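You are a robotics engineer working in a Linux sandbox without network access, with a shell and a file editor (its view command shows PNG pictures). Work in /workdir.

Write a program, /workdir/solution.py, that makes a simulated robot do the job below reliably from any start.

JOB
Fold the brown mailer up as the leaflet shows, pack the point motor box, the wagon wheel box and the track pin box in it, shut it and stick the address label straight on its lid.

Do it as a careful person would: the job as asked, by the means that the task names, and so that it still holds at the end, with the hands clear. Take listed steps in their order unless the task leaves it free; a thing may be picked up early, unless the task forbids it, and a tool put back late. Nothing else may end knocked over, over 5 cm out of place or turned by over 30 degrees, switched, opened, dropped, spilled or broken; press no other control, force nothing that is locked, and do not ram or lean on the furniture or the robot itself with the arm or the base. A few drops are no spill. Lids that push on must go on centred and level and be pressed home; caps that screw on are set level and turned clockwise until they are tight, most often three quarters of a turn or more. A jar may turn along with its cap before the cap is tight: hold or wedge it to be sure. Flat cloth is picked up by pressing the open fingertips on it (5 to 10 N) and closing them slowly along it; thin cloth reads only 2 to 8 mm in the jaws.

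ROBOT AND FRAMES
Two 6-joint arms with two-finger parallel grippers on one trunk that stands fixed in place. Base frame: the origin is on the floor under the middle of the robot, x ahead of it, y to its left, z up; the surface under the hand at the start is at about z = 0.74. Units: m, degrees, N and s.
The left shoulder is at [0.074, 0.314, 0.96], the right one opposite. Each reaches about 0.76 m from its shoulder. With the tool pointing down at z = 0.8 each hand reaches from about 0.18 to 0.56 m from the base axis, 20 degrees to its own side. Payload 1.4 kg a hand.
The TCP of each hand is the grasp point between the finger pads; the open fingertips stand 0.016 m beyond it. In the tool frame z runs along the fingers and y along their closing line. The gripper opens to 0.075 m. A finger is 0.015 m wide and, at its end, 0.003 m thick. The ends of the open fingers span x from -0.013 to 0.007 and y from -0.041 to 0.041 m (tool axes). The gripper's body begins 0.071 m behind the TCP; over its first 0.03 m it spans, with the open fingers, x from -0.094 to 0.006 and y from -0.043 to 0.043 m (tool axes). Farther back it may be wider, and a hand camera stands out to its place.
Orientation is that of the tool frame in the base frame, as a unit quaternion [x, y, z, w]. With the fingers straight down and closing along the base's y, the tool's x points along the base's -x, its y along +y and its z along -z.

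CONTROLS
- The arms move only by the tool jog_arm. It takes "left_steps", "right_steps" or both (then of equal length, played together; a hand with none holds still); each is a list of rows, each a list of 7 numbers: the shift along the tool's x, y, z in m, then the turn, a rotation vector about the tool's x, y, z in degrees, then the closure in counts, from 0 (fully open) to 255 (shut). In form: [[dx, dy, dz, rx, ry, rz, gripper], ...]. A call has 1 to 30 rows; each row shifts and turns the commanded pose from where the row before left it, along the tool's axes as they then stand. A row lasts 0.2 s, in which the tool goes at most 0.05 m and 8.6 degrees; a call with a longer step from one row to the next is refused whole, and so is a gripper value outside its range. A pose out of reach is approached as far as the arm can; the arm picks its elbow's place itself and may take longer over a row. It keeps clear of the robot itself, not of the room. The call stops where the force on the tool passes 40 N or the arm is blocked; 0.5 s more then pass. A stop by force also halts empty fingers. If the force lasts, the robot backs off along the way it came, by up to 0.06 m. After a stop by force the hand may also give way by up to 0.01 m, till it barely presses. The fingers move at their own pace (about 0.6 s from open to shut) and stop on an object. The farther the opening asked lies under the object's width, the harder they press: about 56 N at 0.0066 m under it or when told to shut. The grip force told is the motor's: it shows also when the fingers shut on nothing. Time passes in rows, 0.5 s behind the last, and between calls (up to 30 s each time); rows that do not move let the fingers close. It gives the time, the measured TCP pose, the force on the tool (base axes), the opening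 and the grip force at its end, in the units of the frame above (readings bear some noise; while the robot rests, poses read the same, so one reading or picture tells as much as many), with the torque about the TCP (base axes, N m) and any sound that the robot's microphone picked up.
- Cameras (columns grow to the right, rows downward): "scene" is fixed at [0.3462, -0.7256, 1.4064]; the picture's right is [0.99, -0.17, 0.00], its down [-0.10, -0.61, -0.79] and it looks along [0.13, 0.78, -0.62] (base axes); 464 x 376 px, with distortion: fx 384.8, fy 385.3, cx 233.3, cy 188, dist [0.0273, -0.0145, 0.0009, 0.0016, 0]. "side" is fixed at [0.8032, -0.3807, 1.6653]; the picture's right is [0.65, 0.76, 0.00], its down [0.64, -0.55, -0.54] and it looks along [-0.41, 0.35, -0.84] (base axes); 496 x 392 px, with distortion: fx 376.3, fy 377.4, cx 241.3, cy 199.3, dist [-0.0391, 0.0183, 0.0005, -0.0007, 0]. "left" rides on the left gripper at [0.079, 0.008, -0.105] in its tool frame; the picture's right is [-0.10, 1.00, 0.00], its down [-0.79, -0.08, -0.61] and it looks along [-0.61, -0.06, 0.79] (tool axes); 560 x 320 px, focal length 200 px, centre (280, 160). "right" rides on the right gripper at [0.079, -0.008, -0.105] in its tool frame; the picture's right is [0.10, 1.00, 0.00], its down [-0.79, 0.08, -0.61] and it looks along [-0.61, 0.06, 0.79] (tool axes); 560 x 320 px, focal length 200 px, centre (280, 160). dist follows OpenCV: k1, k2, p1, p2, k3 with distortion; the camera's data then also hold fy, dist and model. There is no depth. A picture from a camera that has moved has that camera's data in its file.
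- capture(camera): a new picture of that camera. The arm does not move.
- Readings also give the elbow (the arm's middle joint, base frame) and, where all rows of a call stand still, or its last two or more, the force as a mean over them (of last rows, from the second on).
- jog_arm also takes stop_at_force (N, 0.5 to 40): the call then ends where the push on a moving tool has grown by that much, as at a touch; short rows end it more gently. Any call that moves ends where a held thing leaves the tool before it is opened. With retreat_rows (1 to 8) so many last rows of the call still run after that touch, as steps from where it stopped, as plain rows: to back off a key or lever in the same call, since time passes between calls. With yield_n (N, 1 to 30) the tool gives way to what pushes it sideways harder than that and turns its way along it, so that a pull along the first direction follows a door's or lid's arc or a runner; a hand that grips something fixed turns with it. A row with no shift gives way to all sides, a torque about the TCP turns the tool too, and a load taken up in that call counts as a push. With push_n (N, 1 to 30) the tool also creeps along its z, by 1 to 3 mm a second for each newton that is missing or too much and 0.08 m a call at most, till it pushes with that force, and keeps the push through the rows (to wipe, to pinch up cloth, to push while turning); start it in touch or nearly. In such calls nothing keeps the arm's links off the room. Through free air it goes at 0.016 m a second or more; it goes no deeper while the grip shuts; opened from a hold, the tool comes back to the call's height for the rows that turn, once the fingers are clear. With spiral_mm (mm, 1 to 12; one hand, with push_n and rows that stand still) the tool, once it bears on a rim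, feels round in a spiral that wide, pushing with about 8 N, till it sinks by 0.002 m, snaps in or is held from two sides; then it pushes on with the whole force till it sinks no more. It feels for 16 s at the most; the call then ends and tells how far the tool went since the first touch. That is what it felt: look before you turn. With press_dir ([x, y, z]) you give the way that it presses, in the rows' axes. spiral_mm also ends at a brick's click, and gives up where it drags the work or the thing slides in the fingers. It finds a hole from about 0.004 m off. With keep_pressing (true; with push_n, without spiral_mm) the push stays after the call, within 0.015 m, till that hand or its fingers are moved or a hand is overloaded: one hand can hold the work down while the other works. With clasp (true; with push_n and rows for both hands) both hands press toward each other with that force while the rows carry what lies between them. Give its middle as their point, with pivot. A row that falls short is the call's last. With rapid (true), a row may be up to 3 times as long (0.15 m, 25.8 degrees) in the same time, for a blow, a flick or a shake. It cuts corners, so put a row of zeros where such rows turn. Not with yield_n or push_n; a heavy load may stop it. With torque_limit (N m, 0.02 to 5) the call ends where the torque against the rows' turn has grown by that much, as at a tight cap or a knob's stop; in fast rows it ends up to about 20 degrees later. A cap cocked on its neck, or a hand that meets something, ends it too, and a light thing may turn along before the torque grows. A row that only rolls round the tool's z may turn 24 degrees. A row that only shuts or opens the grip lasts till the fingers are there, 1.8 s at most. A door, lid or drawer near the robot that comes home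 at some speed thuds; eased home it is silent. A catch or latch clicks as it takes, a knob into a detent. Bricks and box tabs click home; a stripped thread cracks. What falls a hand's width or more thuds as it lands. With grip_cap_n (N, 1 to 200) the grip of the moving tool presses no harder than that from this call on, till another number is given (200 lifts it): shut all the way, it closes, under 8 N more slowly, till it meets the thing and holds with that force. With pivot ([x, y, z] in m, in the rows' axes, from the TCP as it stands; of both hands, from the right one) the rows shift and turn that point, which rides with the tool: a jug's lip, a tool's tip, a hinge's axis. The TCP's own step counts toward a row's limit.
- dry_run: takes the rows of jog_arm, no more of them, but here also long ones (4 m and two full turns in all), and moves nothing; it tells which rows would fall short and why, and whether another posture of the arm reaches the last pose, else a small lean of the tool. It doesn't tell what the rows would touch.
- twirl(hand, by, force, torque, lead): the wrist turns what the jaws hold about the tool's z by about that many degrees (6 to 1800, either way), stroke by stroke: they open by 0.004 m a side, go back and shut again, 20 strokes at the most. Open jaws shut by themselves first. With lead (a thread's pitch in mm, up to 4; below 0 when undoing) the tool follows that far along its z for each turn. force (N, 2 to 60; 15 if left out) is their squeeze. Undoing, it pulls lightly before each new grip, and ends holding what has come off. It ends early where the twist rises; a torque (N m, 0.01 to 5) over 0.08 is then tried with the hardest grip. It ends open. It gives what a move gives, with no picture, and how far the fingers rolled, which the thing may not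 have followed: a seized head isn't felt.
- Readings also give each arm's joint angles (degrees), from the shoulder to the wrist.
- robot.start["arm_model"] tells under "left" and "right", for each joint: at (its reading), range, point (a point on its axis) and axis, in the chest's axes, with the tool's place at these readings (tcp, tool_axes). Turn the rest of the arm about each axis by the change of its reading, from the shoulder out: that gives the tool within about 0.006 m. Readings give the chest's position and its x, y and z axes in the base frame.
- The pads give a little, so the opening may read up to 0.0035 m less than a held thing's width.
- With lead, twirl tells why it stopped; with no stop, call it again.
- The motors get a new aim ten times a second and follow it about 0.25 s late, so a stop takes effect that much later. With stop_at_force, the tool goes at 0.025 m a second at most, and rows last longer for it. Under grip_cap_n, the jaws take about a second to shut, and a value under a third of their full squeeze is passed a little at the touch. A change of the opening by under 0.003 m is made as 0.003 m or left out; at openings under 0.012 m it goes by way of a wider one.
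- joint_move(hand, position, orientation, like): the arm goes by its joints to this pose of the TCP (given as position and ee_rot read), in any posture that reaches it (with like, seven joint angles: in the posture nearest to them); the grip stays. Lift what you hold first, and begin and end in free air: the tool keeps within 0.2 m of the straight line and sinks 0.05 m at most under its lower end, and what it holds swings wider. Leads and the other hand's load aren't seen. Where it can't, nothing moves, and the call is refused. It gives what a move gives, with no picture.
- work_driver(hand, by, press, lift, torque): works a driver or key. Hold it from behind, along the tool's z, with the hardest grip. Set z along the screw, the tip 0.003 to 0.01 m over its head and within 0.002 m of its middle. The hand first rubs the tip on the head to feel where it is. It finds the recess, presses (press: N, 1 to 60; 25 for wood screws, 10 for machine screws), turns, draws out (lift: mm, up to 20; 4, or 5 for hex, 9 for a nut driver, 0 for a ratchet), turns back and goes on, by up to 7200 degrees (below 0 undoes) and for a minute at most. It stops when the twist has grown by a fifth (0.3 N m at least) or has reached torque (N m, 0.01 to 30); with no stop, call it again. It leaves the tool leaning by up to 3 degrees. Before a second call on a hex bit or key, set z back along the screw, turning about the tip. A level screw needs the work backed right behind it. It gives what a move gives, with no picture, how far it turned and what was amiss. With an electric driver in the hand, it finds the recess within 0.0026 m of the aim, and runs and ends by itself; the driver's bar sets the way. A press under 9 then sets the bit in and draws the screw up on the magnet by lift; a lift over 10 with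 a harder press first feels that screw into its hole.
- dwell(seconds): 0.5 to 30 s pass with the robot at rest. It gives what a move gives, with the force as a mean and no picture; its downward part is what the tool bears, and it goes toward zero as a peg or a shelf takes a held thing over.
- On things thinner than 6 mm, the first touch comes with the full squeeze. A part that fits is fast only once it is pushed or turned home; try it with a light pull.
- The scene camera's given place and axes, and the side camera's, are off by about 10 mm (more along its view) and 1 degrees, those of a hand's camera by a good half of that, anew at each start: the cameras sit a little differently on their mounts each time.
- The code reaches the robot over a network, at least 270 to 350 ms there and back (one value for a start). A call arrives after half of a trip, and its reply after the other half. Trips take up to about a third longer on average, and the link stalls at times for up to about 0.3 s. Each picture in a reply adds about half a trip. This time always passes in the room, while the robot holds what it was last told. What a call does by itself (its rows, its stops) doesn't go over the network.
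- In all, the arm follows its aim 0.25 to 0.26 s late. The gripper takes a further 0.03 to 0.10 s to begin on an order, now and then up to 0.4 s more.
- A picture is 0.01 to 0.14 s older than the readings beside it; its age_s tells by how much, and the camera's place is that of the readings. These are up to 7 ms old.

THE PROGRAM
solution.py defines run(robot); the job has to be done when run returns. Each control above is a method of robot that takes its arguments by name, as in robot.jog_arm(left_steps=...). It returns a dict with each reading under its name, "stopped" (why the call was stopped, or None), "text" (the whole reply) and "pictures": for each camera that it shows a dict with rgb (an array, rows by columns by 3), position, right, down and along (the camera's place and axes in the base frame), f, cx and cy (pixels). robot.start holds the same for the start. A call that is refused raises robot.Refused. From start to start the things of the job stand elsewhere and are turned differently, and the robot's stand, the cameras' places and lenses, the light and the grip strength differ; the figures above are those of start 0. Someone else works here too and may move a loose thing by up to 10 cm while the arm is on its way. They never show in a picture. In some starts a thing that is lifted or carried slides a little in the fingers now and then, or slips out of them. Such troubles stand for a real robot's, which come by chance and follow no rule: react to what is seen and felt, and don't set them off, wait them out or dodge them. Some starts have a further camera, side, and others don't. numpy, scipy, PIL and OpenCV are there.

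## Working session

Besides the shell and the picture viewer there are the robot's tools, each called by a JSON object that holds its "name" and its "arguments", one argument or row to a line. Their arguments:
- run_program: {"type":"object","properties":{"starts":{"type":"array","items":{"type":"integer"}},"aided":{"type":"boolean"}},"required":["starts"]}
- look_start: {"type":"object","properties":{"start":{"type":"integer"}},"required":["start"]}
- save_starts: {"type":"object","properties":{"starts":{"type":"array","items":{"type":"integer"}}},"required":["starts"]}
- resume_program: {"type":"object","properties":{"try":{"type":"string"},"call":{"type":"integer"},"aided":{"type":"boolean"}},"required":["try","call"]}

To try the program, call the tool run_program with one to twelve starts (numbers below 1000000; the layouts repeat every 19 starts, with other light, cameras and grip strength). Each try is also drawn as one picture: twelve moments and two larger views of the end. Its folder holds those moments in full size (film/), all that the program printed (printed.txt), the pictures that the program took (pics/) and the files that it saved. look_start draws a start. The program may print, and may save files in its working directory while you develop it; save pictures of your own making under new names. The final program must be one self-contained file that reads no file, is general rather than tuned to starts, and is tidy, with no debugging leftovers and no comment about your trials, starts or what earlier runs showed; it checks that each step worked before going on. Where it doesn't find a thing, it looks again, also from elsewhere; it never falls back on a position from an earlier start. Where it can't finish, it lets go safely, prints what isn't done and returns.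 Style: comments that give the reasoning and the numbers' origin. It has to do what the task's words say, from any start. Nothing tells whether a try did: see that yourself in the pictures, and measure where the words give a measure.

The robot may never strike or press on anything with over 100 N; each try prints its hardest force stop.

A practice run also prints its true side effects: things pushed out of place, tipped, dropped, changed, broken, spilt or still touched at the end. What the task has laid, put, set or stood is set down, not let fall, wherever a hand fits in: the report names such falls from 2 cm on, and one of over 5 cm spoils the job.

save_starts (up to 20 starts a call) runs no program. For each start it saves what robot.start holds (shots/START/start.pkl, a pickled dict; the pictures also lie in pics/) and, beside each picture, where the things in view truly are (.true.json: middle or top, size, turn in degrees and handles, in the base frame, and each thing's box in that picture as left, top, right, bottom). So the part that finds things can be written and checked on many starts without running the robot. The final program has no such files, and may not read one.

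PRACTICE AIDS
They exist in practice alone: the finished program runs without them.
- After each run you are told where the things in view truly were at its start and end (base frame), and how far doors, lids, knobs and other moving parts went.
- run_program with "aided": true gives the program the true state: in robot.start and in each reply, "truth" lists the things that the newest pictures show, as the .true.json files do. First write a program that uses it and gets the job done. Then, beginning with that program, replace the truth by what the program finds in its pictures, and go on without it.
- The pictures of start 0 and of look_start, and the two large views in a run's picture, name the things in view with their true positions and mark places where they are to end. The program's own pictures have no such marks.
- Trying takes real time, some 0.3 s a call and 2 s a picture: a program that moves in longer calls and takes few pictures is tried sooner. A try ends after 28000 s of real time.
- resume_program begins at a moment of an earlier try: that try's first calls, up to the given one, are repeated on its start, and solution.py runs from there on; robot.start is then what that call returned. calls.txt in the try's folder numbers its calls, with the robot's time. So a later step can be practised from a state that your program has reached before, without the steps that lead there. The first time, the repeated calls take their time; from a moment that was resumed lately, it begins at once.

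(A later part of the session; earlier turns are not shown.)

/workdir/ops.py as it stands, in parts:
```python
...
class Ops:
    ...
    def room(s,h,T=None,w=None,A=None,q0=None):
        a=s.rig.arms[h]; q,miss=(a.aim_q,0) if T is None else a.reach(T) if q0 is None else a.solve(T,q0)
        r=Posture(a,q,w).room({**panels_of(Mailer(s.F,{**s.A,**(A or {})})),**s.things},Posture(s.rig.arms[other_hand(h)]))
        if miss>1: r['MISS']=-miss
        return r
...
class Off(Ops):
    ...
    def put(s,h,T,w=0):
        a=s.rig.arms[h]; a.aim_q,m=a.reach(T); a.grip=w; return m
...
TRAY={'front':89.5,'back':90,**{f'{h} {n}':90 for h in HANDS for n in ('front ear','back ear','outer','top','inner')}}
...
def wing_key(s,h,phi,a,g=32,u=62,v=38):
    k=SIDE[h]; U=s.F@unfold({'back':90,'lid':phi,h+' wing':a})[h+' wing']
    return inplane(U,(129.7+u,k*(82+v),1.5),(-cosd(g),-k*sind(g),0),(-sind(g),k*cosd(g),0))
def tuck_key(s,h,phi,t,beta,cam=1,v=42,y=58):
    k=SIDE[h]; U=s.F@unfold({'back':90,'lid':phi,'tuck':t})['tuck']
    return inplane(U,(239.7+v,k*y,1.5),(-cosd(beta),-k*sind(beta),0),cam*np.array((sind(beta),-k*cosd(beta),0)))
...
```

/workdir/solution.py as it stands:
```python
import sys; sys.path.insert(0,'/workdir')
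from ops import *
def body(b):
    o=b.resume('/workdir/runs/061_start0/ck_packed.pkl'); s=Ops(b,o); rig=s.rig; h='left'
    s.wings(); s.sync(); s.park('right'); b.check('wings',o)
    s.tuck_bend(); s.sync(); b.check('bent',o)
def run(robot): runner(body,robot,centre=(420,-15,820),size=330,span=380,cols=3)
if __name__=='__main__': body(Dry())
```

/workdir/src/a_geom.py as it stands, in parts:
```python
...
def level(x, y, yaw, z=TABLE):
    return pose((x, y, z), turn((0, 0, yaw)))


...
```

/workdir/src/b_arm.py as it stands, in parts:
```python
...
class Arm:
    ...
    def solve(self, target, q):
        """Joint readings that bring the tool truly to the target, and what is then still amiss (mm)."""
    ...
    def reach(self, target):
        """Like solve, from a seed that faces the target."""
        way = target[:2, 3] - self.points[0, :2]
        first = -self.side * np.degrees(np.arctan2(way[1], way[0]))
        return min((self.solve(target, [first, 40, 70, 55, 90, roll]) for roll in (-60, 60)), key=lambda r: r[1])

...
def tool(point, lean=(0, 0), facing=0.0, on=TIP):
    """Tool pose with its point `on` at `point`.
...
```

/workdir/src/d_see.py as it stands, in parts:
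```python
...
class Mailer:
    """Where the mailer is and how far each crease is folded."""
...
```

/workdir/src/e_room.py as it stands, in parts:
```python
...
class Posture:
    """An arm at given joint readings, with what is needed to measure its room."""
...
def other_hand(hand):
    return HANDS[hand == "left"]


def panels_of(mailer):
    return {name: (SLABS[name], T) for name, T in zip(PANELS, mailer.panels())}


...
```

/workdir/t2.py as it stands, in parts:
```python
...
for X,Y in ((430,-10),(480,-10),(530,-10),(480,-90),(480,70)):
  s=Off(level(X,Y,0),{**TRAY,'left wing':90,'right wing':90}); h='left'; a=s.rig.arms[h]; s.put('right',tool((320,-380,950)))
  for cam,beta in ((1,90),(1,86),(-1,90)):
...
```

```bash
cd /workdir; cat src/d_see.py
```

```text
# ---------------------------------------------------------------- seeing the mailer

def rim_points(spacing=5.0):
    """Points along every panel's outline: panel number, flat position, outward normal."""
    rows = []
    for k, (_, _, _, outline) in enumerate(PANELS.values()):
        for a, b in zip(outline, np.roll(outline, -1, 0)):
            length = np.linalg.norm(b - a) - 4      # corners are left out: they blur
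            count, along = int(np.ceil(length / spacing)), unit(b - a)
            rows += [(k, *(a + along * (2 + (i + 0.5) * length / count)), 0, along[1], -along[0], 0)
                     for i in range(count if length > 4 else 0)]
    rows = np.array(rows)
    rows = rows[(rows[:, 1] > -128) | (abs(rows[:, 2]) > 13)]   # the front wall's thumb notch
    return rows[:, 0].astype(int), rows[:, 1:4], rows[:, 4:7]


RIM_PANEL, RIM_AT, RIM_OUT = rim_points()


def hangs_on(panel, crease):
    return panel == crease or panel is not None and hangs_on(PANELS[panel][0], crease)


MOVED_BY = np.array([[hangs_on(p, c) for c in CREASES] for p in PANELS], float)


class Mailer:
    """Where the mailer is and how far each crease is folded."""

    def __init__(self, frame, angles=None):
        self.frame, self.angles = frame, {**dict.fromkeys(CREASES, 0.0), **(angles or {})}

    def copy(self):
        return Mailer(self.frame.copy(), self.angles)

    def panels(self):
        return np.array([self.frame @ T for T in unfold(self.angles).values()])

    def hits(self, eye, points):
        """How far along each ray from the eye through a point it meets each panel: 1 at the point, inf never."""
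        out = np.full((len(points), len(PANELS)), np.inf)
        for k, (T, (_, _, _, outline)) in enumerate(zip(self.panels(), PANELS.values())):
            e, p = carry(inverse(T), eye), carry(inverse(T), points)
            sides = unit(np.roll(outline, -1, 0) - outline) @ [[0, -1], [1, 0]]
            for z in (0.3, CARD - 0.3):
                t = (z - e[2]) / np.where(abs(p[:, 2] - e[2]) < 1e-9, 1e-9, p[:, 2] - e[2])
                spot = e[:2] + t[:, None] * (p - e)[:, :2]
                inside = (spot @ sides.T - (outline * sides).sum(1)).max(1) < 0.3
                out[:, k] = np.minimum(out[:, k], np.where(inside & (t > 0), t, np.inf))
        return out

    def outline_in(self, view):
        """The rim points in sight: index, place, pixel, outward direction in the picture, and if card lies behind."""
        T = self.panels()[RIM_PANEL]
        R, eye = T[:, :3, :3], view.pose[:3, 3]
        low = np.einsum("nij,nj->ni", R, RIM_AT) + T[:, :3, 3]
        out, up = np.einsum("nij,nj->ni", R, RIM_OUT), R[:, :, 2]
        # Of a cut edge's two lines the outline is the far one where the cut faces the camera.
        above, facing = ((eye - low) * up).sum(1) > CARD / 2, ((eye - low) * out).sum(1) > 0
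        X = low + up * CARD * (above != facing)[:, None]
        uv = view.pixels(X)
        along = view.pixels(X + np.cross(up, out)) - uv
        normal = unit(along) @ [[0, -1], [1, 0]]
        outward = ((view.pixels(X + out) - uv) * normal).sum(1)
        normal *= np.sign(outward)[:, None]
        scale = view.depth(X) / view.f[0]       # mm a pixel
        ok = (view.depth(X) > 25) & view.shows(uv) & (np.linalg.norm(along, axis=1) * scale > 0.25)
        index = np.flatnonzero(ok)
        X, uv, normal, scale = X[ok], uv[ok], normal[ok], scale[ok]
        side = (normal @ view.pose[:3, :2].T) * scale[:, None]
        distance = np.linalg.norm(X - eye, axis=1)
        inner, outer = self.hits(eye, X - 0.5 * side), self.hits(eye, X + 3.5 * side)
        inner[np.arange(len(X)), RIM_PANEL[index]] = np.inf
        clear = (1 - inner.min(1)) * distance < 5
        beyond = (outer.min(1) - 1) * distance
        return index[clear], X[clear], uv[clear], normal[clear], beyond[clear]


def peaks(score):
    """Place of each row's highest value, to a fraction of a sample, and that value."""
    k = np.clip(score.argmax(1), 1, score.shape[1] - 2)
    a, b, c = (score[np.arange(len(k)), k + i] for i in (-1, 0, 1))
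    return k + np.clip(0.5 * (a - c) / np.minimum(a - 2 * b + c, -1e-6), -1, 1), b


def card_edges(view, mailer, reach):
    """Look along the normals of the expected outline for the step from brown card to anything greyer."""
    index, X, uv, normal, beyond = mailer.outline_in(view)
    keep = np.isinf(beyond)
    index, X, uv, normal = index[keep], X[keep], uv[keep], normal[keep]
    if not len(index):
        return index, X, uv, normal, 0
    steps = np.arange(-reach - 3, reach + 3.01, 0.5)
    line = uv[:, None] + normal[:, None] * steps[:, None]
    rgb, shown = view.sample(line), view.shows(line)
    redness = rgb[..., 0] - rgb[..., 2]
    tint = redness / (rgb.sum(-1) + 10)
    # Card is about 0.2 redder than the grey table by this measure, whatever the light's cast.
    usable = (tint[:, :-12] - tint[:, 12:] > 0.07) & shown[:, :-12] & shown[:, 12:]
    at, strength = peaks((redness[:, 4:-8] - redness[:, 8:-4]) * usable)
    offset = -reach + 0.5 * at
    ok = (strength > 4) & (abs(offset) < reach - 0.3)
    return index[ok], X[ok], uv[ok] + normal[ok] * offset[ok, None], normal[ok], len(ok)


def fit_mailer(views, mailer, loose, creases=None, shake=(0.8, 0.25), reaches=(12, 7, 4, 2.5, 2.5)):
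    """Move the model until its outline lies on the card's edges in the views.

    loose: spreads of the frame's six freedoms; creases: spread of each angle that may change;
    shake: how far each camera may be off (mm, degrees). Returns the model with its support noted.
    """
    creases = creases or {}
    columns = [CREASES.index(c) for c in creases]
    spread = np.r_[loose, list(creases.values()), np.tile(np.repeat(shake, 3), len(views))] + 1e-6
    x, first, told = np.zeros(len(spread)), 6 + len(columns), [v.pose for v in views]

    def place():
        frame = pose(mailer.frame[:3, 3] + x[:3], turn(x[3:6]) @ mailer.frame[:3, :3])
        for i, (view, T) in enumerate(zip(views, told)):
            d = x[first + 6 * i:first + 6 * i + 6]
            view.pose = pose(T[:3, 3] + d[:3], turn(d[3:]) @ T[:3, :3])
        return Mailer(frame, {**mailer.angles, **{c: mailer.angles[c] + a for c, a in zip(creases, x[6:])}})

    for reach in reaches:
        model = place()
        found = [card_edges(v, model, reach) for v in views]
        panels = model.panels()
        local = [np.einsum("nij,nj->ni", np.linalg.inv(panels)[RIM_PANEL[f[0]]], np.c_[f[1], np.ones(len(f[1]))]) for f in found]
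        for _ in range(3):
            model = place()
            panels = model.panels()
            rows, misses = [], []
            for i, (view, (index, _, seen, normal, _)) in enumerate(zip(views, found)):
                X = np.einsum("nij,nj->ni", panels[RIM_PANEL[index]], local[i])[:, :3]
                uv = view.pixels(X)
                pull = np.stack([((view.pixels(X + e) - uv) * normal).sum(1) for e in np.eye(3)], -1)
                J = np.zeros((len(X), len(x)))
                J[:, :3], J[:, 3:6] = pull, np.radians(np.cross(X - model.frame[:3, 3], pull))
                for j, k in enumerate(columns):
                    _, point, axis, _ = PANELS[CREASES[k]]
                    lever = np.cross(X - carry(panels[k + 1], point), pull) @ (panels[k + 1][:3, :3] @ axis)
                    J[:, 6 + j] = np.radians(lever) * MOVED_BY[RIM_PANEL[index], k]
                J[:, first + 6 * i:first + 6 * i + 6] = -np.c_[pull, np.radians(np.cross(X - view.pose[:3, 3], pull))]
                rows.append(J)
                misses.append(((seen - uv) * normal).sum(1))
            J, miss = np.vstack(rows), np.concatenate(misses)
            width = reach / 4       # neighbouring points err alike, hence the generous 2.5 below
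            weight = 1 / (1 + (miss / width) ** 2) / (2.5 * width) ** 2
            H = J.T @ (J * weight[:, None]) + np.diag(spread ** -2)
            x += np.linalg.solve(H, J.T @ (weight * miss) - x / spread ** 2)
    model = place()
    model.cameras = [v.pose for v in views]
    for view, T in zip(views, told):
        view.pose = T
    model.information = H
    model.doubt = dict(zip(("x", "y", "z", "roll", "pitch", "yaw", *creases), np.sqrt(np.diag(np.linalg.inv(H)))))
    model.met = int((abs(miss) < 1).sum())
    model.share = model.met / max(sum(f[4] for f in found), 1)
    return model


# ---------------------------------------------------------------- calibration

def finger_edges(opening):
    """Points on the fingers' outline, its direction there, and the way out in the picture."""
    rows = []
    for s in (-1, 1):
        lines = [(0, 1, 8, 1), (1, 2, 12, 1)] + ([(3, 4, 8, -1)] if opening > 55 else [])
        for a, b, count, way in lines:
            for t in np.linspace(0.1, 0.85, count):
                point = FINGER[a] + (FINGER[b] - FINGER[a]) * t + (0, opening / 2, 0)
                rows.append((*point * (1, s, 1), *unit(FINGER[b] - FINGER[a]) * (1, s, 1), way * s, 0))
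        rows += [(*(FINGER[0] * (1, 0.6, 1) + (0, opening / 2, 0)) * (1, s, 1), 0, 1, 0, 0, -1)] * 2
    return np.split(np.array(rows), (3, 6), axis=1)


def finger_offset(arm, views):
    """How far the camera sits off its told place on the hand, from where it sees the dark fingers."""
    lines = []
    for view in views:
        X, along, way = finger_edges(view.opening)
        normal = unit(view.pixels(X + along, arm.lens) - view.pixels(X, arm.lens)) @ [[0, -1], [1, 0]]
        lines.append((view, X, normal * np.sign((normal * way).sum(1))[:, None]))

    def contrast(view, uv, normal):
        return view.sample(uv + 0.75 * normal)[..., 0] - view.sample(uv - 0.75 * normal)[..., 0]

    grid = np.stack(np.meshgrid(*[np.arange(-16.5, 17, 1.5)] * 3), -1).reshape(-1, 3)
    score = sum(np.tanh(contrast(v, v.pixels(X - grid[:, None], arm.lens), n) / 20).sum(1) for v, X, n in lines[:3])
    offset = grid[score.argmax()]
    for reach in (3, 2, 1.5):
        steps, rows, misses = np.arange(-reach, reach + 0.01, 0.25), [], []
        for view, X, normal in lines:
            uv, J = slopes(lambda d: view.pixels(X - d, arm.lens), offset)
            at, strength = peaks(contrast(view, uv[:, None] + normal[:, None] * steps[:, None], normal[:, None]))
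            rows.append(np.einsum("ni,nij->nj", normal, J)[strength > 15])
            misses.append((0.25 * at - reach)[strength > 15])
        J, miss = np.vstack(rows), np.concatenate(misses)
        weight = 1 / (1 + (3 * miss / reach) ** 2)
        offset = offset + np.linalg.solve(J.T @ (J * weight[:, None]) + 0.01 * np.eye(3), J.T @ (weight * miss))
    return offset


def sight(view, mailer):
    """The camera's pose in the flat blank's frame and its covariance, or None where the fit is poor."""
    fit = fit_mailer([view], mailer, np.zeros(6), shake=(15, 3), reaches=(22, 14, 8, 4, 2.5, 2.5))
    if fit.met < 60 or fit.share < 0.6:
        return None
    return view, inverse(mailer.frame) @ fit.cameras[0], np.linalg.inv(fit.information[6:, 6:])


def calibrate(rig, sights, frame):
    """Fit the blank's place and the errors of arms and fixed cameras to all sightings of the blank."""
    fingers = {h: finger_offset(a, [s[0] for s in sights if s[0].hand == h]) for h, a in rig.arms.items()}
    spread = np.r_[ERROR_SPREAD, ERROR_SPREAD, 50, 50, 10]
    expected = np.zeros(len(spread))
    for i, hand in enumerate(HANDS):
        expected[24 * i + 18:24 * i + 21], spread[24 * i + 18:24 * i + 21] = fingers[hand], 0.3
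    mine = [s for s in sights if s[0].hand]
    weights = [rig.arms[s[0].hand].weight(s[0].q) for s in mine]
    play = np.diag(np.r_[0.8, 0.8, 0.5, 0.15, 0.15, 0.15] ** 2)     # backlash and the readings' rounding
    scales = [np.linalg.inv(np.linalg.cholesky(s[2] + play)) for s in mine]

    def misses(x):
        out = []
        for (view, seen, _), weight, scale in zip(mine, weights, scales):
            arm, e = rig.arms[view.hand], x[24 * HANDS.index(view.hand):][:24]
            out.append(scale @ gap(arm.true(view.q, e, weight) @ arm.mount(e), frame @ level(*x[48:], 0) @ seen))
        return np.array(out)

    x = expected.copy()
    for round_ in range(4):
        miss, J = slopes(misses, x)
        trust = np.repeat(1 / (1 + (miss ** 2).sum(1) / 20) if round_ else np.ones(len(miss)), 6)
        J = J.reshape(-1, len(x))
        x -= np.linalg.solve(J.T @ (J * trust[:, None]) + np.diag(spread ** -2),
                             J.T @ (trust * miss.ravel()) + (x - expected) / spread ** 2)
    for i, hand in enumerate(HANDS):
        rig.arms[hand].errors = x[24 * i:24 * i + 24]
    frame = frame @ level(*x[48:], 0)
    for view, seen, _ in sights:
        if not view.hand:
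            d = inverse(view.told) @ frame @ seen
            rig.fixed[view.name] = np.r_[d[:3, 3], turn_of(d)]
    return frame, np.sqrt((miss ** 2).mean(1))
```

View /workdir/start0/pics/000_side.png

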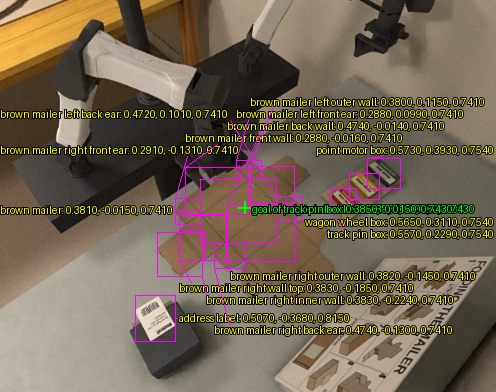

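```bash
cd /workdir; for r in 005 028 049 054 058 059 060 061; do echo "#### $r"; grep -v '^import\|^from\|^def run\|^if __name' runs/${r}_start0/solution.py; done; cat shots/0/pics/*side*.true.json | head -c 4500
```

```text
#### 005
def body(b):
    rig=Rig(b); T={t['name']:t for t in b.start['truth']}['brown mailer']
    M=Mailer(level(T['centre'][0]*1000,T['centre'][1]*1000,T['yaw']+90)); c=M.frame[:3,3]
    park=lambda h: rig.swing(h,tool((300,430*SIDE[h],950)))
    park('left'); S=[]
    for h in ('right','left'):
        s=SIDE[h]
        for dx,dy,z,lean,facing,op in ((0,0,170,(15,-15),-20,75),(-20,50,110,(0,0),0,0),(0,100,90,(10,-35),0,75),(40,-30,110,(30,-10),30,0),(0,20,100,(15,-15),-80,75),(-60,0,130,(20,5),-120,0),(60,40,80,(35,-25),-40,75)):
            rig.swing(h,tool(c+(dx,s*dy,z),(lean[0],s*lean[1]),s*facing),op); rig.note(b.dwell(seconds=0.5))
            v=rig.look(h); r=sight(v,M); b.p(h,rig.arms[h].q,r is not None)
            if r: S.append(r)
        park(h)
    for cam in rig.fixed:
        r=sight(rig.look(cam),M); b.p(cam,r is not None)
        if r: S.append(r)
    t=time.time(); M.frame,res=calibrate(rig,S,M.frame); b.p(M.frame[:3,3],yaw_of(M.frame),res,time.time()-t,rig.fixed)
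    for h in HANDS: b.p(rig.arms[h].errors.round(2).tolist())
    for h in HANDS:
        a=rig.arms[h]; s=SIDE[h]
        for at,lean,f in (((0,0),(0,0),0),((-30,60*s),(20,-20*s),-60*s)):
            rig.swing(h,M.frame@tool((*at,60),lean,f),0); rig.go(h,M.frame@tool((*at,12),lean,f)); rig.settle(h); o=[]
            for z in (8,4,0,-4):
                rig.go(h,M.frame@tool((*at,z),lean,f)); o.append((float(carry(inverse(M.frame)@a.now(),TIP)[2].round(1)),float(a.force[2])))
            b.p(h,o); rig.go(h,M.frame@tool((*at,60),lean,f))
        park(h)
    b.check('cal',dict(rig=rig,M=M))
#### 028
def body(b):
    o=start_cal(b); s=Ops(b,o); F=s.F
    s.hold('right',10,0,(-4,0,-28),(-5,35)); G=F@level(-56.5,25,-90,0)
    s.peel('left',G,-1,72.6,f=12); s.lift('right'); s.hold('right',20,-60,lean=(0,40))
    s.fold('left',F@level(-56.5,55,-90,0),-1,72.6,top=155,f=5,r1=58,pitch=(0,20))
    s.st('front','left',cams=('side','scene'),keep=('side',)); s.lift('right'); s.park('left'); s.park('right')
    b.check('front',o)
    for h,g in (('left','right'),('right','left')):
        k=SIDE[h]; G=F@level(90,90*k,0,0)
        s.hold(g,90,-35*k,(0,4*k,-28)); s.peel(h,G,k,52); s.fold(h,G,k,52,top=160); s.lift(g)
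        s.park(h); s.park(g)
    s.st('end','left',cams=('side','scene'),keep=('side','scene'))
    b.check('ears',o)
#### 049
def body(b):
    o=b.resume('/workdir/runs/028_start0/ck_ears.pkl'); s=Ops(b,o); rig=s.rig; s.st('s','left',cams=('side',)); F=s.sync(); s.A.update({'left back ear':89,'right back ear':89}); s.park('left')
    h='right'; s.travel(h,s.ear_grip(h,0,0,(95,36))@pose((0,0,-35)),20)
    s.wall_stroke(h,0,59,24,55); s.wall_stroke(h,24,83,35,55); E=s.wall_stroke(h,35,96,42,55); rig.go(h,E(42)@pose((0,0,-45)),slack=30); s.st('free',h,cams=(h,'side')); F=s.sync(); s.park(h)
    s.slide(level(425,F[1,3],0),spots=((-10,125),(-10,-125))); F=s.F; s.park('right'); s.park('left'); b.check('back',o)
    h='left'; s.nip(h,F@level(-56.5,25,-90,0),-1,72.6,top=30); s.expect(front=10); F=s.sync(); assert s.A['front']>4
    G=F@level(-56.5,35,-90,0); s.park(h); args=dict(top=150,w=30,l0=28,l1=0,pitch=(10,38)); B,_=fold_path(G,-1,72.6,s.A['front'],**args)
    s.hold('right',[(10,-55),(25,-55),(25,-40)],(0,0,-26),s.postures(h,[B(a) for a in (60,110,150)],30),[{'front':120},{'front':150}])
    s.fold(h,G,-1,72.6,s.A['front'],f=2.5,**args); s.expect(front=83)
    s.st('front','left',cams=('left','side')); F=s.sync(); b.check('front',o)
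    for h in HANDS:
        g=other_hand(h); k=SIDE[h]
        for x in HANDS: s.lift(x); s.park(x)
        s.hold(g,[(-10,-k*135)],(0,0,-22)); s.curl(h); F=s.sync()
    for x in HANDS: s.lift(x); s.park(x)
    s.st('end','left',cams=('side','scene'),keep=('side',)); s.sync(); b.check('ears',o)
#### 054
def body(b):
    o=b.resume('/workdir/runs/049_start0/ck_back.pkl'); s=Ops(b,o); rig=s.rig; F=s.F
    h='left'; s.nip(h,F@level(-56.5,25,-90,0),-1,72.6,top=30); s.expect(front=10); F=s.sync(); assert s.A['front']>4
    G=F@level(-56.5,35,-90,0); s.park(h); args=dict(top=160,w=30,l0=28,l1=0,pitch=(10,36)); B,_=fold_path(G,-1,72.6,s.A['front'],**args)
    s.hold('right',[(10,-55),(25,-55),(25,-40)],(0,0,-24),s.postures(h,[B(a) for a in (60,110,150)],30),[{'front':120},{'front':150}])
    s.fold(h,G,-1,72.6,s.A['front'],f=2.5,**args); s.expect(front=89,left_front_ear=-36,right_front_ear=-36); F=s.sync(); b.check('front',o)
    for h in HANDS:
        g=other_hand(h); k=SIDE[h]
        for x in HANDS: s.lift(x); s.park(x)
        s.hold(g,[(0,-k*130)],(0,0,-22),s.postures(h,[twist_key(s,h,a) for a in (12,60,110,140,162)],30)); s.twist(h); F=s.sync()
    for x in HANDS: s.lift(x); s.park(x)
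    s.drag('left',level(345,-15,0)); F=s.F; b.check('ears',o)
    h='left'; s.nip(h,F@level(-15,173.1,0,0),1,71,top=26); F=s.sync()
    g='right'; at=(110,28); a0=s.A['back']; s.travel(g,s.ear_grip(g,a0,46-91+a0,at)@pose((0,0,-35)),20); s.wall_stroke(g,a0,91,None,46,at); s.expect(back=90); F=s.sync()
    s.side_lift(h,pitch=24); F=s.sync(); b.check('lifted',o)
    s.side_roll(h); b.check('squeeze',o); rig.grasp(h,7); s.st('squeeze',h); rig.grasp(h,40); s.st('open',h,keep=(h,))
#### 058
def body(b):
    o=b.resume('/workdir/runs/057_start0/ck_squeeze.pkl'); s=Ops(b,o); rig=s.rig; s.A.update({'left outer':90,'left top':85,'left inner':95})
    s.st('a','left'); F=s.sync(); g='right'; h='left'
    rig.grasp(h,16); rig.go(h,s.wall_key(h)); rig.settle(h); rig.grasp(h,0); s.st('hold',h)
    rig.grasp(g,16); rig.go(g,rig.arms[g].now()@pose((0,0,-45)),slack=20); s.st('free',g); s.park(g)
    G=level(362,-15,0); rig.go(h,s.wall_key(h,G),speed=40); rig.settle(h); s.F=G; s.st('moved',h); F=s.sync(); b.check('left',o)
    s.nip(g,F@level(-38,-173.1,0,0),-1,71,top=26,pitch=13); F=s.sync()
    s.side_lift(g,pitch=24); F=s.sync(); b.check('lifted',o)
    s.side_roll(g); rig.grasp(g,7); s.st('squeeze',g); rig.grasp(g,30); s.st('open',g,cams=(g,'side','scene'),keep=('side','scene')); s.sync(); b.check('tray',o)
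#### 059
def body(b):
    o=b.resume('/workdir/runs/058_start0/ck_lifted.pkl'); s=Ops(b,o); rig=s.rig; g='right'; h='left'
    s.side_roll(g); rig.grasp(g,7); s.st('squeeze',g); rig.grasp(g,30); s.st('open',g,cams=(g,'side','scene'),keep=('side','scene')); s.sync(); b.check('tray',o)
#### 060
def body(b):
    o=b.resume('/workdir/runs/059_start0/ck_tray.pkl'); s=Ops(b,o); rig=s.rig; g='right'; h='left'
    K=lambda h,z:s.wall_key(h,z=z,X=22,pitch=40)@pose((0,0,-16))@pose((-3,0,0))
    rig.grasp(h,18); rig.go(h,s.wall_key(h,z=110),slack=20); s.park(h)
    for x in (g,h):
        if x==h: s.travel(h,K(h,90),18)
        rig.go(x,(K(x,25),18)); rig.settle(x)
        for z in (10,6,3,0,-3,-6):
            rig.go(x,K(x,z),speed=30); s.st(f'z{z}',x)
            if rig.arms[x].force[2]>20: break
        rig.go(x,K(x,25),K(x,90)); s.st('up',x,keep=(x,)); s.park(x)
    s.st('end',g,cams=('side','scene'),keep=('side','scene')); s.sync(); b.check('tray',o)
#### 061
def body(b):
    o=b.resume('/workdir/runs/060_start0/ck_tray.pkl'); s=Ops(b,o); rig=s.rig; s.A.update(TRAY); h='left'; s.move(h,level(415,-20,0))
    s.pack('point motor box',(85,50,17),(573,393),-5,-20,(18,-22))
    s.pack('wagon wheel box',(75,45,16),(565,311),-5,16,(-15,26))
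    s.pack('track pin box',(60,40,16),(557,229),-5,2.5); s.st('all',h,keep=(h,)); s.park(h); s.sync(); b.check('packed',o)
    s.wings(); s.sync(); b.check('wings',o)
{"time_s": 0.0, "things": [{"name": "brown mailer", "centre": [0.381, -0.015, 0.741], "size": [0.186, 0.113, 0.003], "yaw": -89.0, "tilt": 0, "foot_top_z": [0.74, 0.743], "box": [200, 179, 276, 243]}, {"name": "point motor box", "centre": [0.573, 0.393, 0.754], "size": [0.085, 0.05, 0.017], "yaw": -5.0, "tilt": 0, "foot_top_z": [0.746, 0.763], "box": [367, 158, 400, 188]}, {"name": "brown mailer inside", "top": [0.385, -0.015, 0.743], "size": [0.142, 0.086], "yaw": -89.0}, {"name": "wagon wheel box", "centre": [0.565, 0.311, 0.754], "size": [0.075, 0.045, 0.016], "yaw": -5.0, "tilt": 0, "foot_top_z": [0.746, 0.762], "box": [349, 173, 379, 199]}, {"name": "track pin box", "centre": [0.557, 0.229, 0.754], "size": [0.06, 0.04, 0.016], "yaw": -5.0, "tilt": 0, "foot_top_z": [0.746, 0.762], "box": [331, 188, 356, 212]}, {"name": "address label", "centre": [0.507, -0.368, 0.815], "size": [0.06, 0.08, 0.0], "yaw": -97.0, "tilt": 0, "foot_top_z": [0.814, 0.816], "box": [135, 295, 175, 341]}, {"name": "brown mailer right front ear", "centre": [0.291, -0.131, 0.741], "handles": [[0.295, -0.151, 0.741]], "moves": "turns", "axis": [-1.0, -0.01, 0.0], "pivot": [0.288, -0.106, 0.741], "now": -0.0, "shut_open": [90.0, 0.0], "box": [175, 198, 200, 224]}, {"name": "brown mailer front wall", "centre": [0.288, -0.016, 0.741], "moves": "turns", "axis": [-0.01, 1.0, 0.0], "pivot": [0.325, -0.016, 0.741], "now": 0.0, "shut_open": [90.0, 0.0], "box": [185, 167, 249, 214]}, {"name": "brown mailer right outer wall", "centre": [0.382, -0.145, 0.741], "moves": "turns", "axis": [-1.0, -0.01, 0.0], "pivot": [0.382, -0.109, 0.741], "now":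 -0.0, "shut_open": [90.0, 0.0], "box": [179, 215, 226, 260]}, {"name": "brown mailer right wall top", "centre": [0.383, -0.185, 0.741], "moves": "turns", "axis": [-1.0, -0.01, 0.0], "pivot": [0.383, -0.182, 0.741], "now": 0.0, "shut_open": [90.0, 0.0], "box": [179, 230, 204, 260]}, {"name": "brown mailer right inner wall", "centre": [0.383, -0.224, 0.741], "handles": [[0.383, -0.253, 0.741]], "moves": "turns", "axis": [-1.0, -0.01, 0.0], "pivot": [0.383, -0.188, 0.741], "now": 0.0, "shut_open": [90.0, 0.0], "box": [157, 232, 202, 276]}, {"name": "brown mailer right back ear", "centre": [0.474, -0.13, 0.741], "handles": [[0.47, -0.149, 0.741]], "moves": "turns", "axis": [-1.0, -0.01, 0.0], "pivot": [0.476, -0.104, 0.741], "now": 0.0, "shut_open": [90.0, 0.0], "box": [214, 243, 245, 268]}, {"name": "brown mailer back wall", "centre": [0.474, -0.014, 0.741], "moves": "turns", "axis": [0.01, -1.0, 0.0], "pivot": [0.438, -0.015, 0.741], "now": -0.0, "shut_open": [90.0, 0.0], "box": [227, 204, 294, 261]}, {"name": "brown mailer left front ear", "centre": [0.288, 0.099, 0.741], "handles": [[0.292, 0.118, 0.741]], "moves": "turns", "axis": [1.0, 0.01, 0.0], "pivot": [0.287, 0.074, 0.741], "now": -0.0, "shut_open": [90.0, 0.0], "box": [236, 160, 261, 179]}, {"name": "brown mailer left outer wall", "centre": [0.38, 0.115, 0.741], "moves": "turns", "axis": [1.0, 0.01, 0.0], "pivot": [0.38, 0.078, 0.741], "now": -0.0, "shut_open": [90.0, 0.0], "box": [250, 166, 294, 203]}, {"name": "brown mailer left back ear", "centre": [0.472, 0.101, 0.741], "handles": [[0.468, 0.12, 0.741]], "moves": "turns", "axis": [1.0, 0.01, 0.0], "pivot": [0.474, 0.075, 0.741], "now": 0.0, "shut_open": [90.0, 0.0], "box": [276, 196, 302, 220]}]}
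```

```bash
cd /workdir; cat > t15.py <<'E'
from ops import *
s=Off(level(450,0,0),dict(TRAY)); h='left'; a=s.rig.arms[h]; s.put('right',tool((320,-380,950)))
for X,Y,yaw in itertools.product((420,480),(-100,-10),(0,20)):
  s.F=level(X,Y,yaw)
  for beta,cam in ((75,-1),(90,-1)):
    out=[];q=None
    for t in (0,20,40,60,80,100,115,130,145):
        T=s.tuck_key(h,0,t,beta,cam,v=42,y=60)
        q,m=a.reach(T) if q is None else a.solve(T,q)
        r=Posture(a,q,4).room(panels_of(Mailer(s.F,{**TRAY,'tuck':t})))
        r={k:v for k,v in r.items() if k!='fingers tuck'}; k=min(r,key=r.get)
        out.append(f"{t}:{'M%.0f'%m if m>2 else ''}{(k.replace('fingers ','f:').replace('left ','')+'%.0f'%r[k]) if r[k]<6 else ''}")
        if t==0: q0=q
    print(X,Y,yaw,beta,' '.join(out),np.round(q0).astype(int),np.round(q).astype(int))
E
python3 t15.py
```

```text
420 -100 0 75 0: 20: 40: 60: 80: 100:M11 115:M25 130:M53wing4 145:M88wing-16 [ 23  30  93   1  27 -31] [  25   58  113  -86   27 -116]
420 -100 0 90 0: 20: 40: 60: 80: 100: 115: 130:M73wing-5 145:M72f:outer-3 [ 21  36 107 -53  21   0] [  23   69  110  -86   21 -116]
420 -100 20 75 0: 20: 40: 60: 80: 100:M19stand5 115:M37 130:M64 145:M103f:lid6 [ 27  16 119 -24  49 -14] [  41   43  137  -86   74 -116]
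420 -100 20 90 0: 20: 40: 60: 80: 100:M10 115:M16 130:M53wing1 145:M96wing-10 [ 25  23 129 -62  45   0] [  33   45  135  -86   51 -116]
420 -10 0 75 0: 20: 40: 60: 80: 100:M16 115:M31 130:M72 145:M117f:lid-1 [ 12  27  94  22  19 -51] [  12   53  132  -86   22 -116]
420 -10 0 90 0: 20: 40: 60: 80: 100: 115:M8 130:M86wing-8 145:M111f:wing-8 [  9  32 114 -56   9   0] [   9   57  113  -86    4 -116]
420 -10 20 75 0: 20: 40: 60: 80:M4 100:M30 115:M47 130:M77 145:M116f:lid0 [ 13   9 125 -18  36 -21] [  25   34  149  -86   57 -116]
420 -10 20 90 0: 20: 40: 60: 80:M7 100:M16 115:M28 130:M65wing-1 145:M107wing-15 [ 11  18 136 -65  31   0] [  16   39  142  -86   32 -116]
480 -100 0 75 0: 20: 40: 60: 80: 100: 115:M13 130:M36 145:M64wing-17 [ 20  43  71  13  25 -35] [  22   70   92  -86   24 -116]
480 -100 0 90 0: 20: 40: 60: 80: 100: 115: 130:M25wing2 145:M80f:wing-4 [ 18  46  88 -44  18   0] [  21   77   91  -86   19 -116]
480 -100 20 75 0: 20: 40: 60: 80: 100:M8 115:M24 130:M52 145:M92wing-2 [ 23  26 104 -18  45 -15] [  32   54  121  -86   61 -116]
480 -100 20 90 0: 20: 40: 60: 80: 100: 115:M2 130:M41wing-1 145:M135wing-11 [ 21  32 114 -56  41   0] [  28   55  120  -86   46 -116]
480 -10 0 75 0: 20: 40: 60: 80: 100:M7 115:M20 130:M49 145:M89f:lid-0 [ 10  41  71  34  18 -55] [  11   61  114  -86   21 -116]
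480 -10 0 90 0: 20: 40: 60: 80: 100: 115: 130:M41 145:M102f:outer-3 [  8  42  95 -48   8   0] [   9   72  102  -86    9 -116]
480 -10 20 75 0: 20: 40: 60: 80: 100:M19 115:M35 130:M64 145:M103wing-9 [ 11  21 110 -13  35 -23] [  18   47  131  -86   44 -116]
480 -10 20 90 0: 20: 40: 60: 80: 100:M5 115:M12 130:M50wing-7 145:M90wing-17 [  9  28 121 -59  29   0] [  12   52  121  -86   23 -116]
```

```bash
cd /workdir; cat > t15.py <<'E'
from ops import *
s=Off(level(450,0,0),dict(TRAY)); L,R=[s.rig.arms[h] for h in HANDS]
for X,Y in ((440,-10),(480,-10),(480,-50)):
  s.F=level(X,Y,0)
  for g,u,v in ((55,62,45),(65,66,45),(75,68,45),(65,75,42)):
    out=[];q={h:None for h in HANDS}
    for phi,w in ((60,0),(30,0),(0,0),(0,30),(0,60),(0,90.5),(22,90.5),(44,90)):
        P={};m=0
        for h in HANDS:
            a=s.rig.arms[h]; T=s.wing_key(h,phi,w,g,u,v); q[h],mm=a.reach(T) if q[h] is None else a.solve(T,q[h]); m=max(m,mm); P[h]=Posture(a,q[h],4)
        r={}
        for h in HANDS:
            for k,x in P[h].room(panels_of(Mailer(s.F,{**TRAY,'tuck':62,'lid':phi,'left wing':w,'right wing':w})),P[other_hand(h)]).items():
                if not (k.startswith('fingers') and 'wing' in k): r[k]=min(x,r.get(k,99))
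        k=min(r,key=r.get)
        out.append(f"{phi}/{w}:{'M%.0f'%m if m>2 else ''}{(k.replace('fingers ','f:').replace('left ','').replace('right ','')+'%.0f'%r[k]) if r[k]<10 else ''}")
    print(X,Y,g,u,' '.join(out))
E
python3 t15.py
```

```text
440 -10 55 62 60/0: 30/0: 0/0: 0/30: 0/60: 0/90.5:f:tuck1 22/90.5:f:tuck0 44/90:M48stand-16
440 -10 65 66 60/0: 30/0: 0/0: 0/30: 0/60: 0/90.5:f:tuck9 22/90.5:M5stand-2 44/90:M76stand-16
440 -10 75 68 60/0: 30/0: 0/0: 0/30: 0/60: 0/90.5: 22/90.5:M33stand-1 44/90:M104stand-16
440 -10 65 75 60/0: 30/0: 0/0: 0/30: 0/60: 0/90.5:f:tuck6 22/90.5:M3stand4 44/90:M74stand-15
480 -10 55 62 60/0: 30/0: 0/0: 0/30: 0/60: 0/90.5:f:tuck1 22/90.5:f:tuck0 44/90:M44f:tuck-4
480 -10 65 66 60/0: 30/0: 0/0: 0/30: 0/60: 0/90.5:f:tuck9 22/90.5:f:tuck8 44/90:M72f:tuck-7
480 -10 75 68 60/0: 30/0: 0/0: 0/30: 0/60: 0/90.5: 22/90.5:M29f:tuck5 44/90:M100f:tuck-7
480 -10 65 75 60/0: 30/0: 0/0: 0/30: 0/60: 0/90.5:f:tuck6 22/90.5:f:tuck6 44/90:M71f:tuck-6
480 -50 55 62 60/0: 30/0: 0/0: 0/30: 0/60: 0/90.5:f:tuck1 22/90.5:f:tuck0 44/90:M50f:tuck-6
480 -50 65 66 60/0: 30/0: 0/0: 0/30: 0/60: 0/90.5:f:tuck9 22/90.5:M6f:tuck6 44/90:M78f:tuck-8
480 -50 75 68 60/0: 30/0: 0/0: 0/30: 0/60: 0/90.5: 22/90.5:M34f:tuck2 44/90:M106f:tuck-8
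480 -50 65 75 60/0: 30/0: 0/0: 0/30: 0/60: 0/90.5:f:tuck6 22/90.5:M3f:tuck4 44/90:M77f:tuck-6
```

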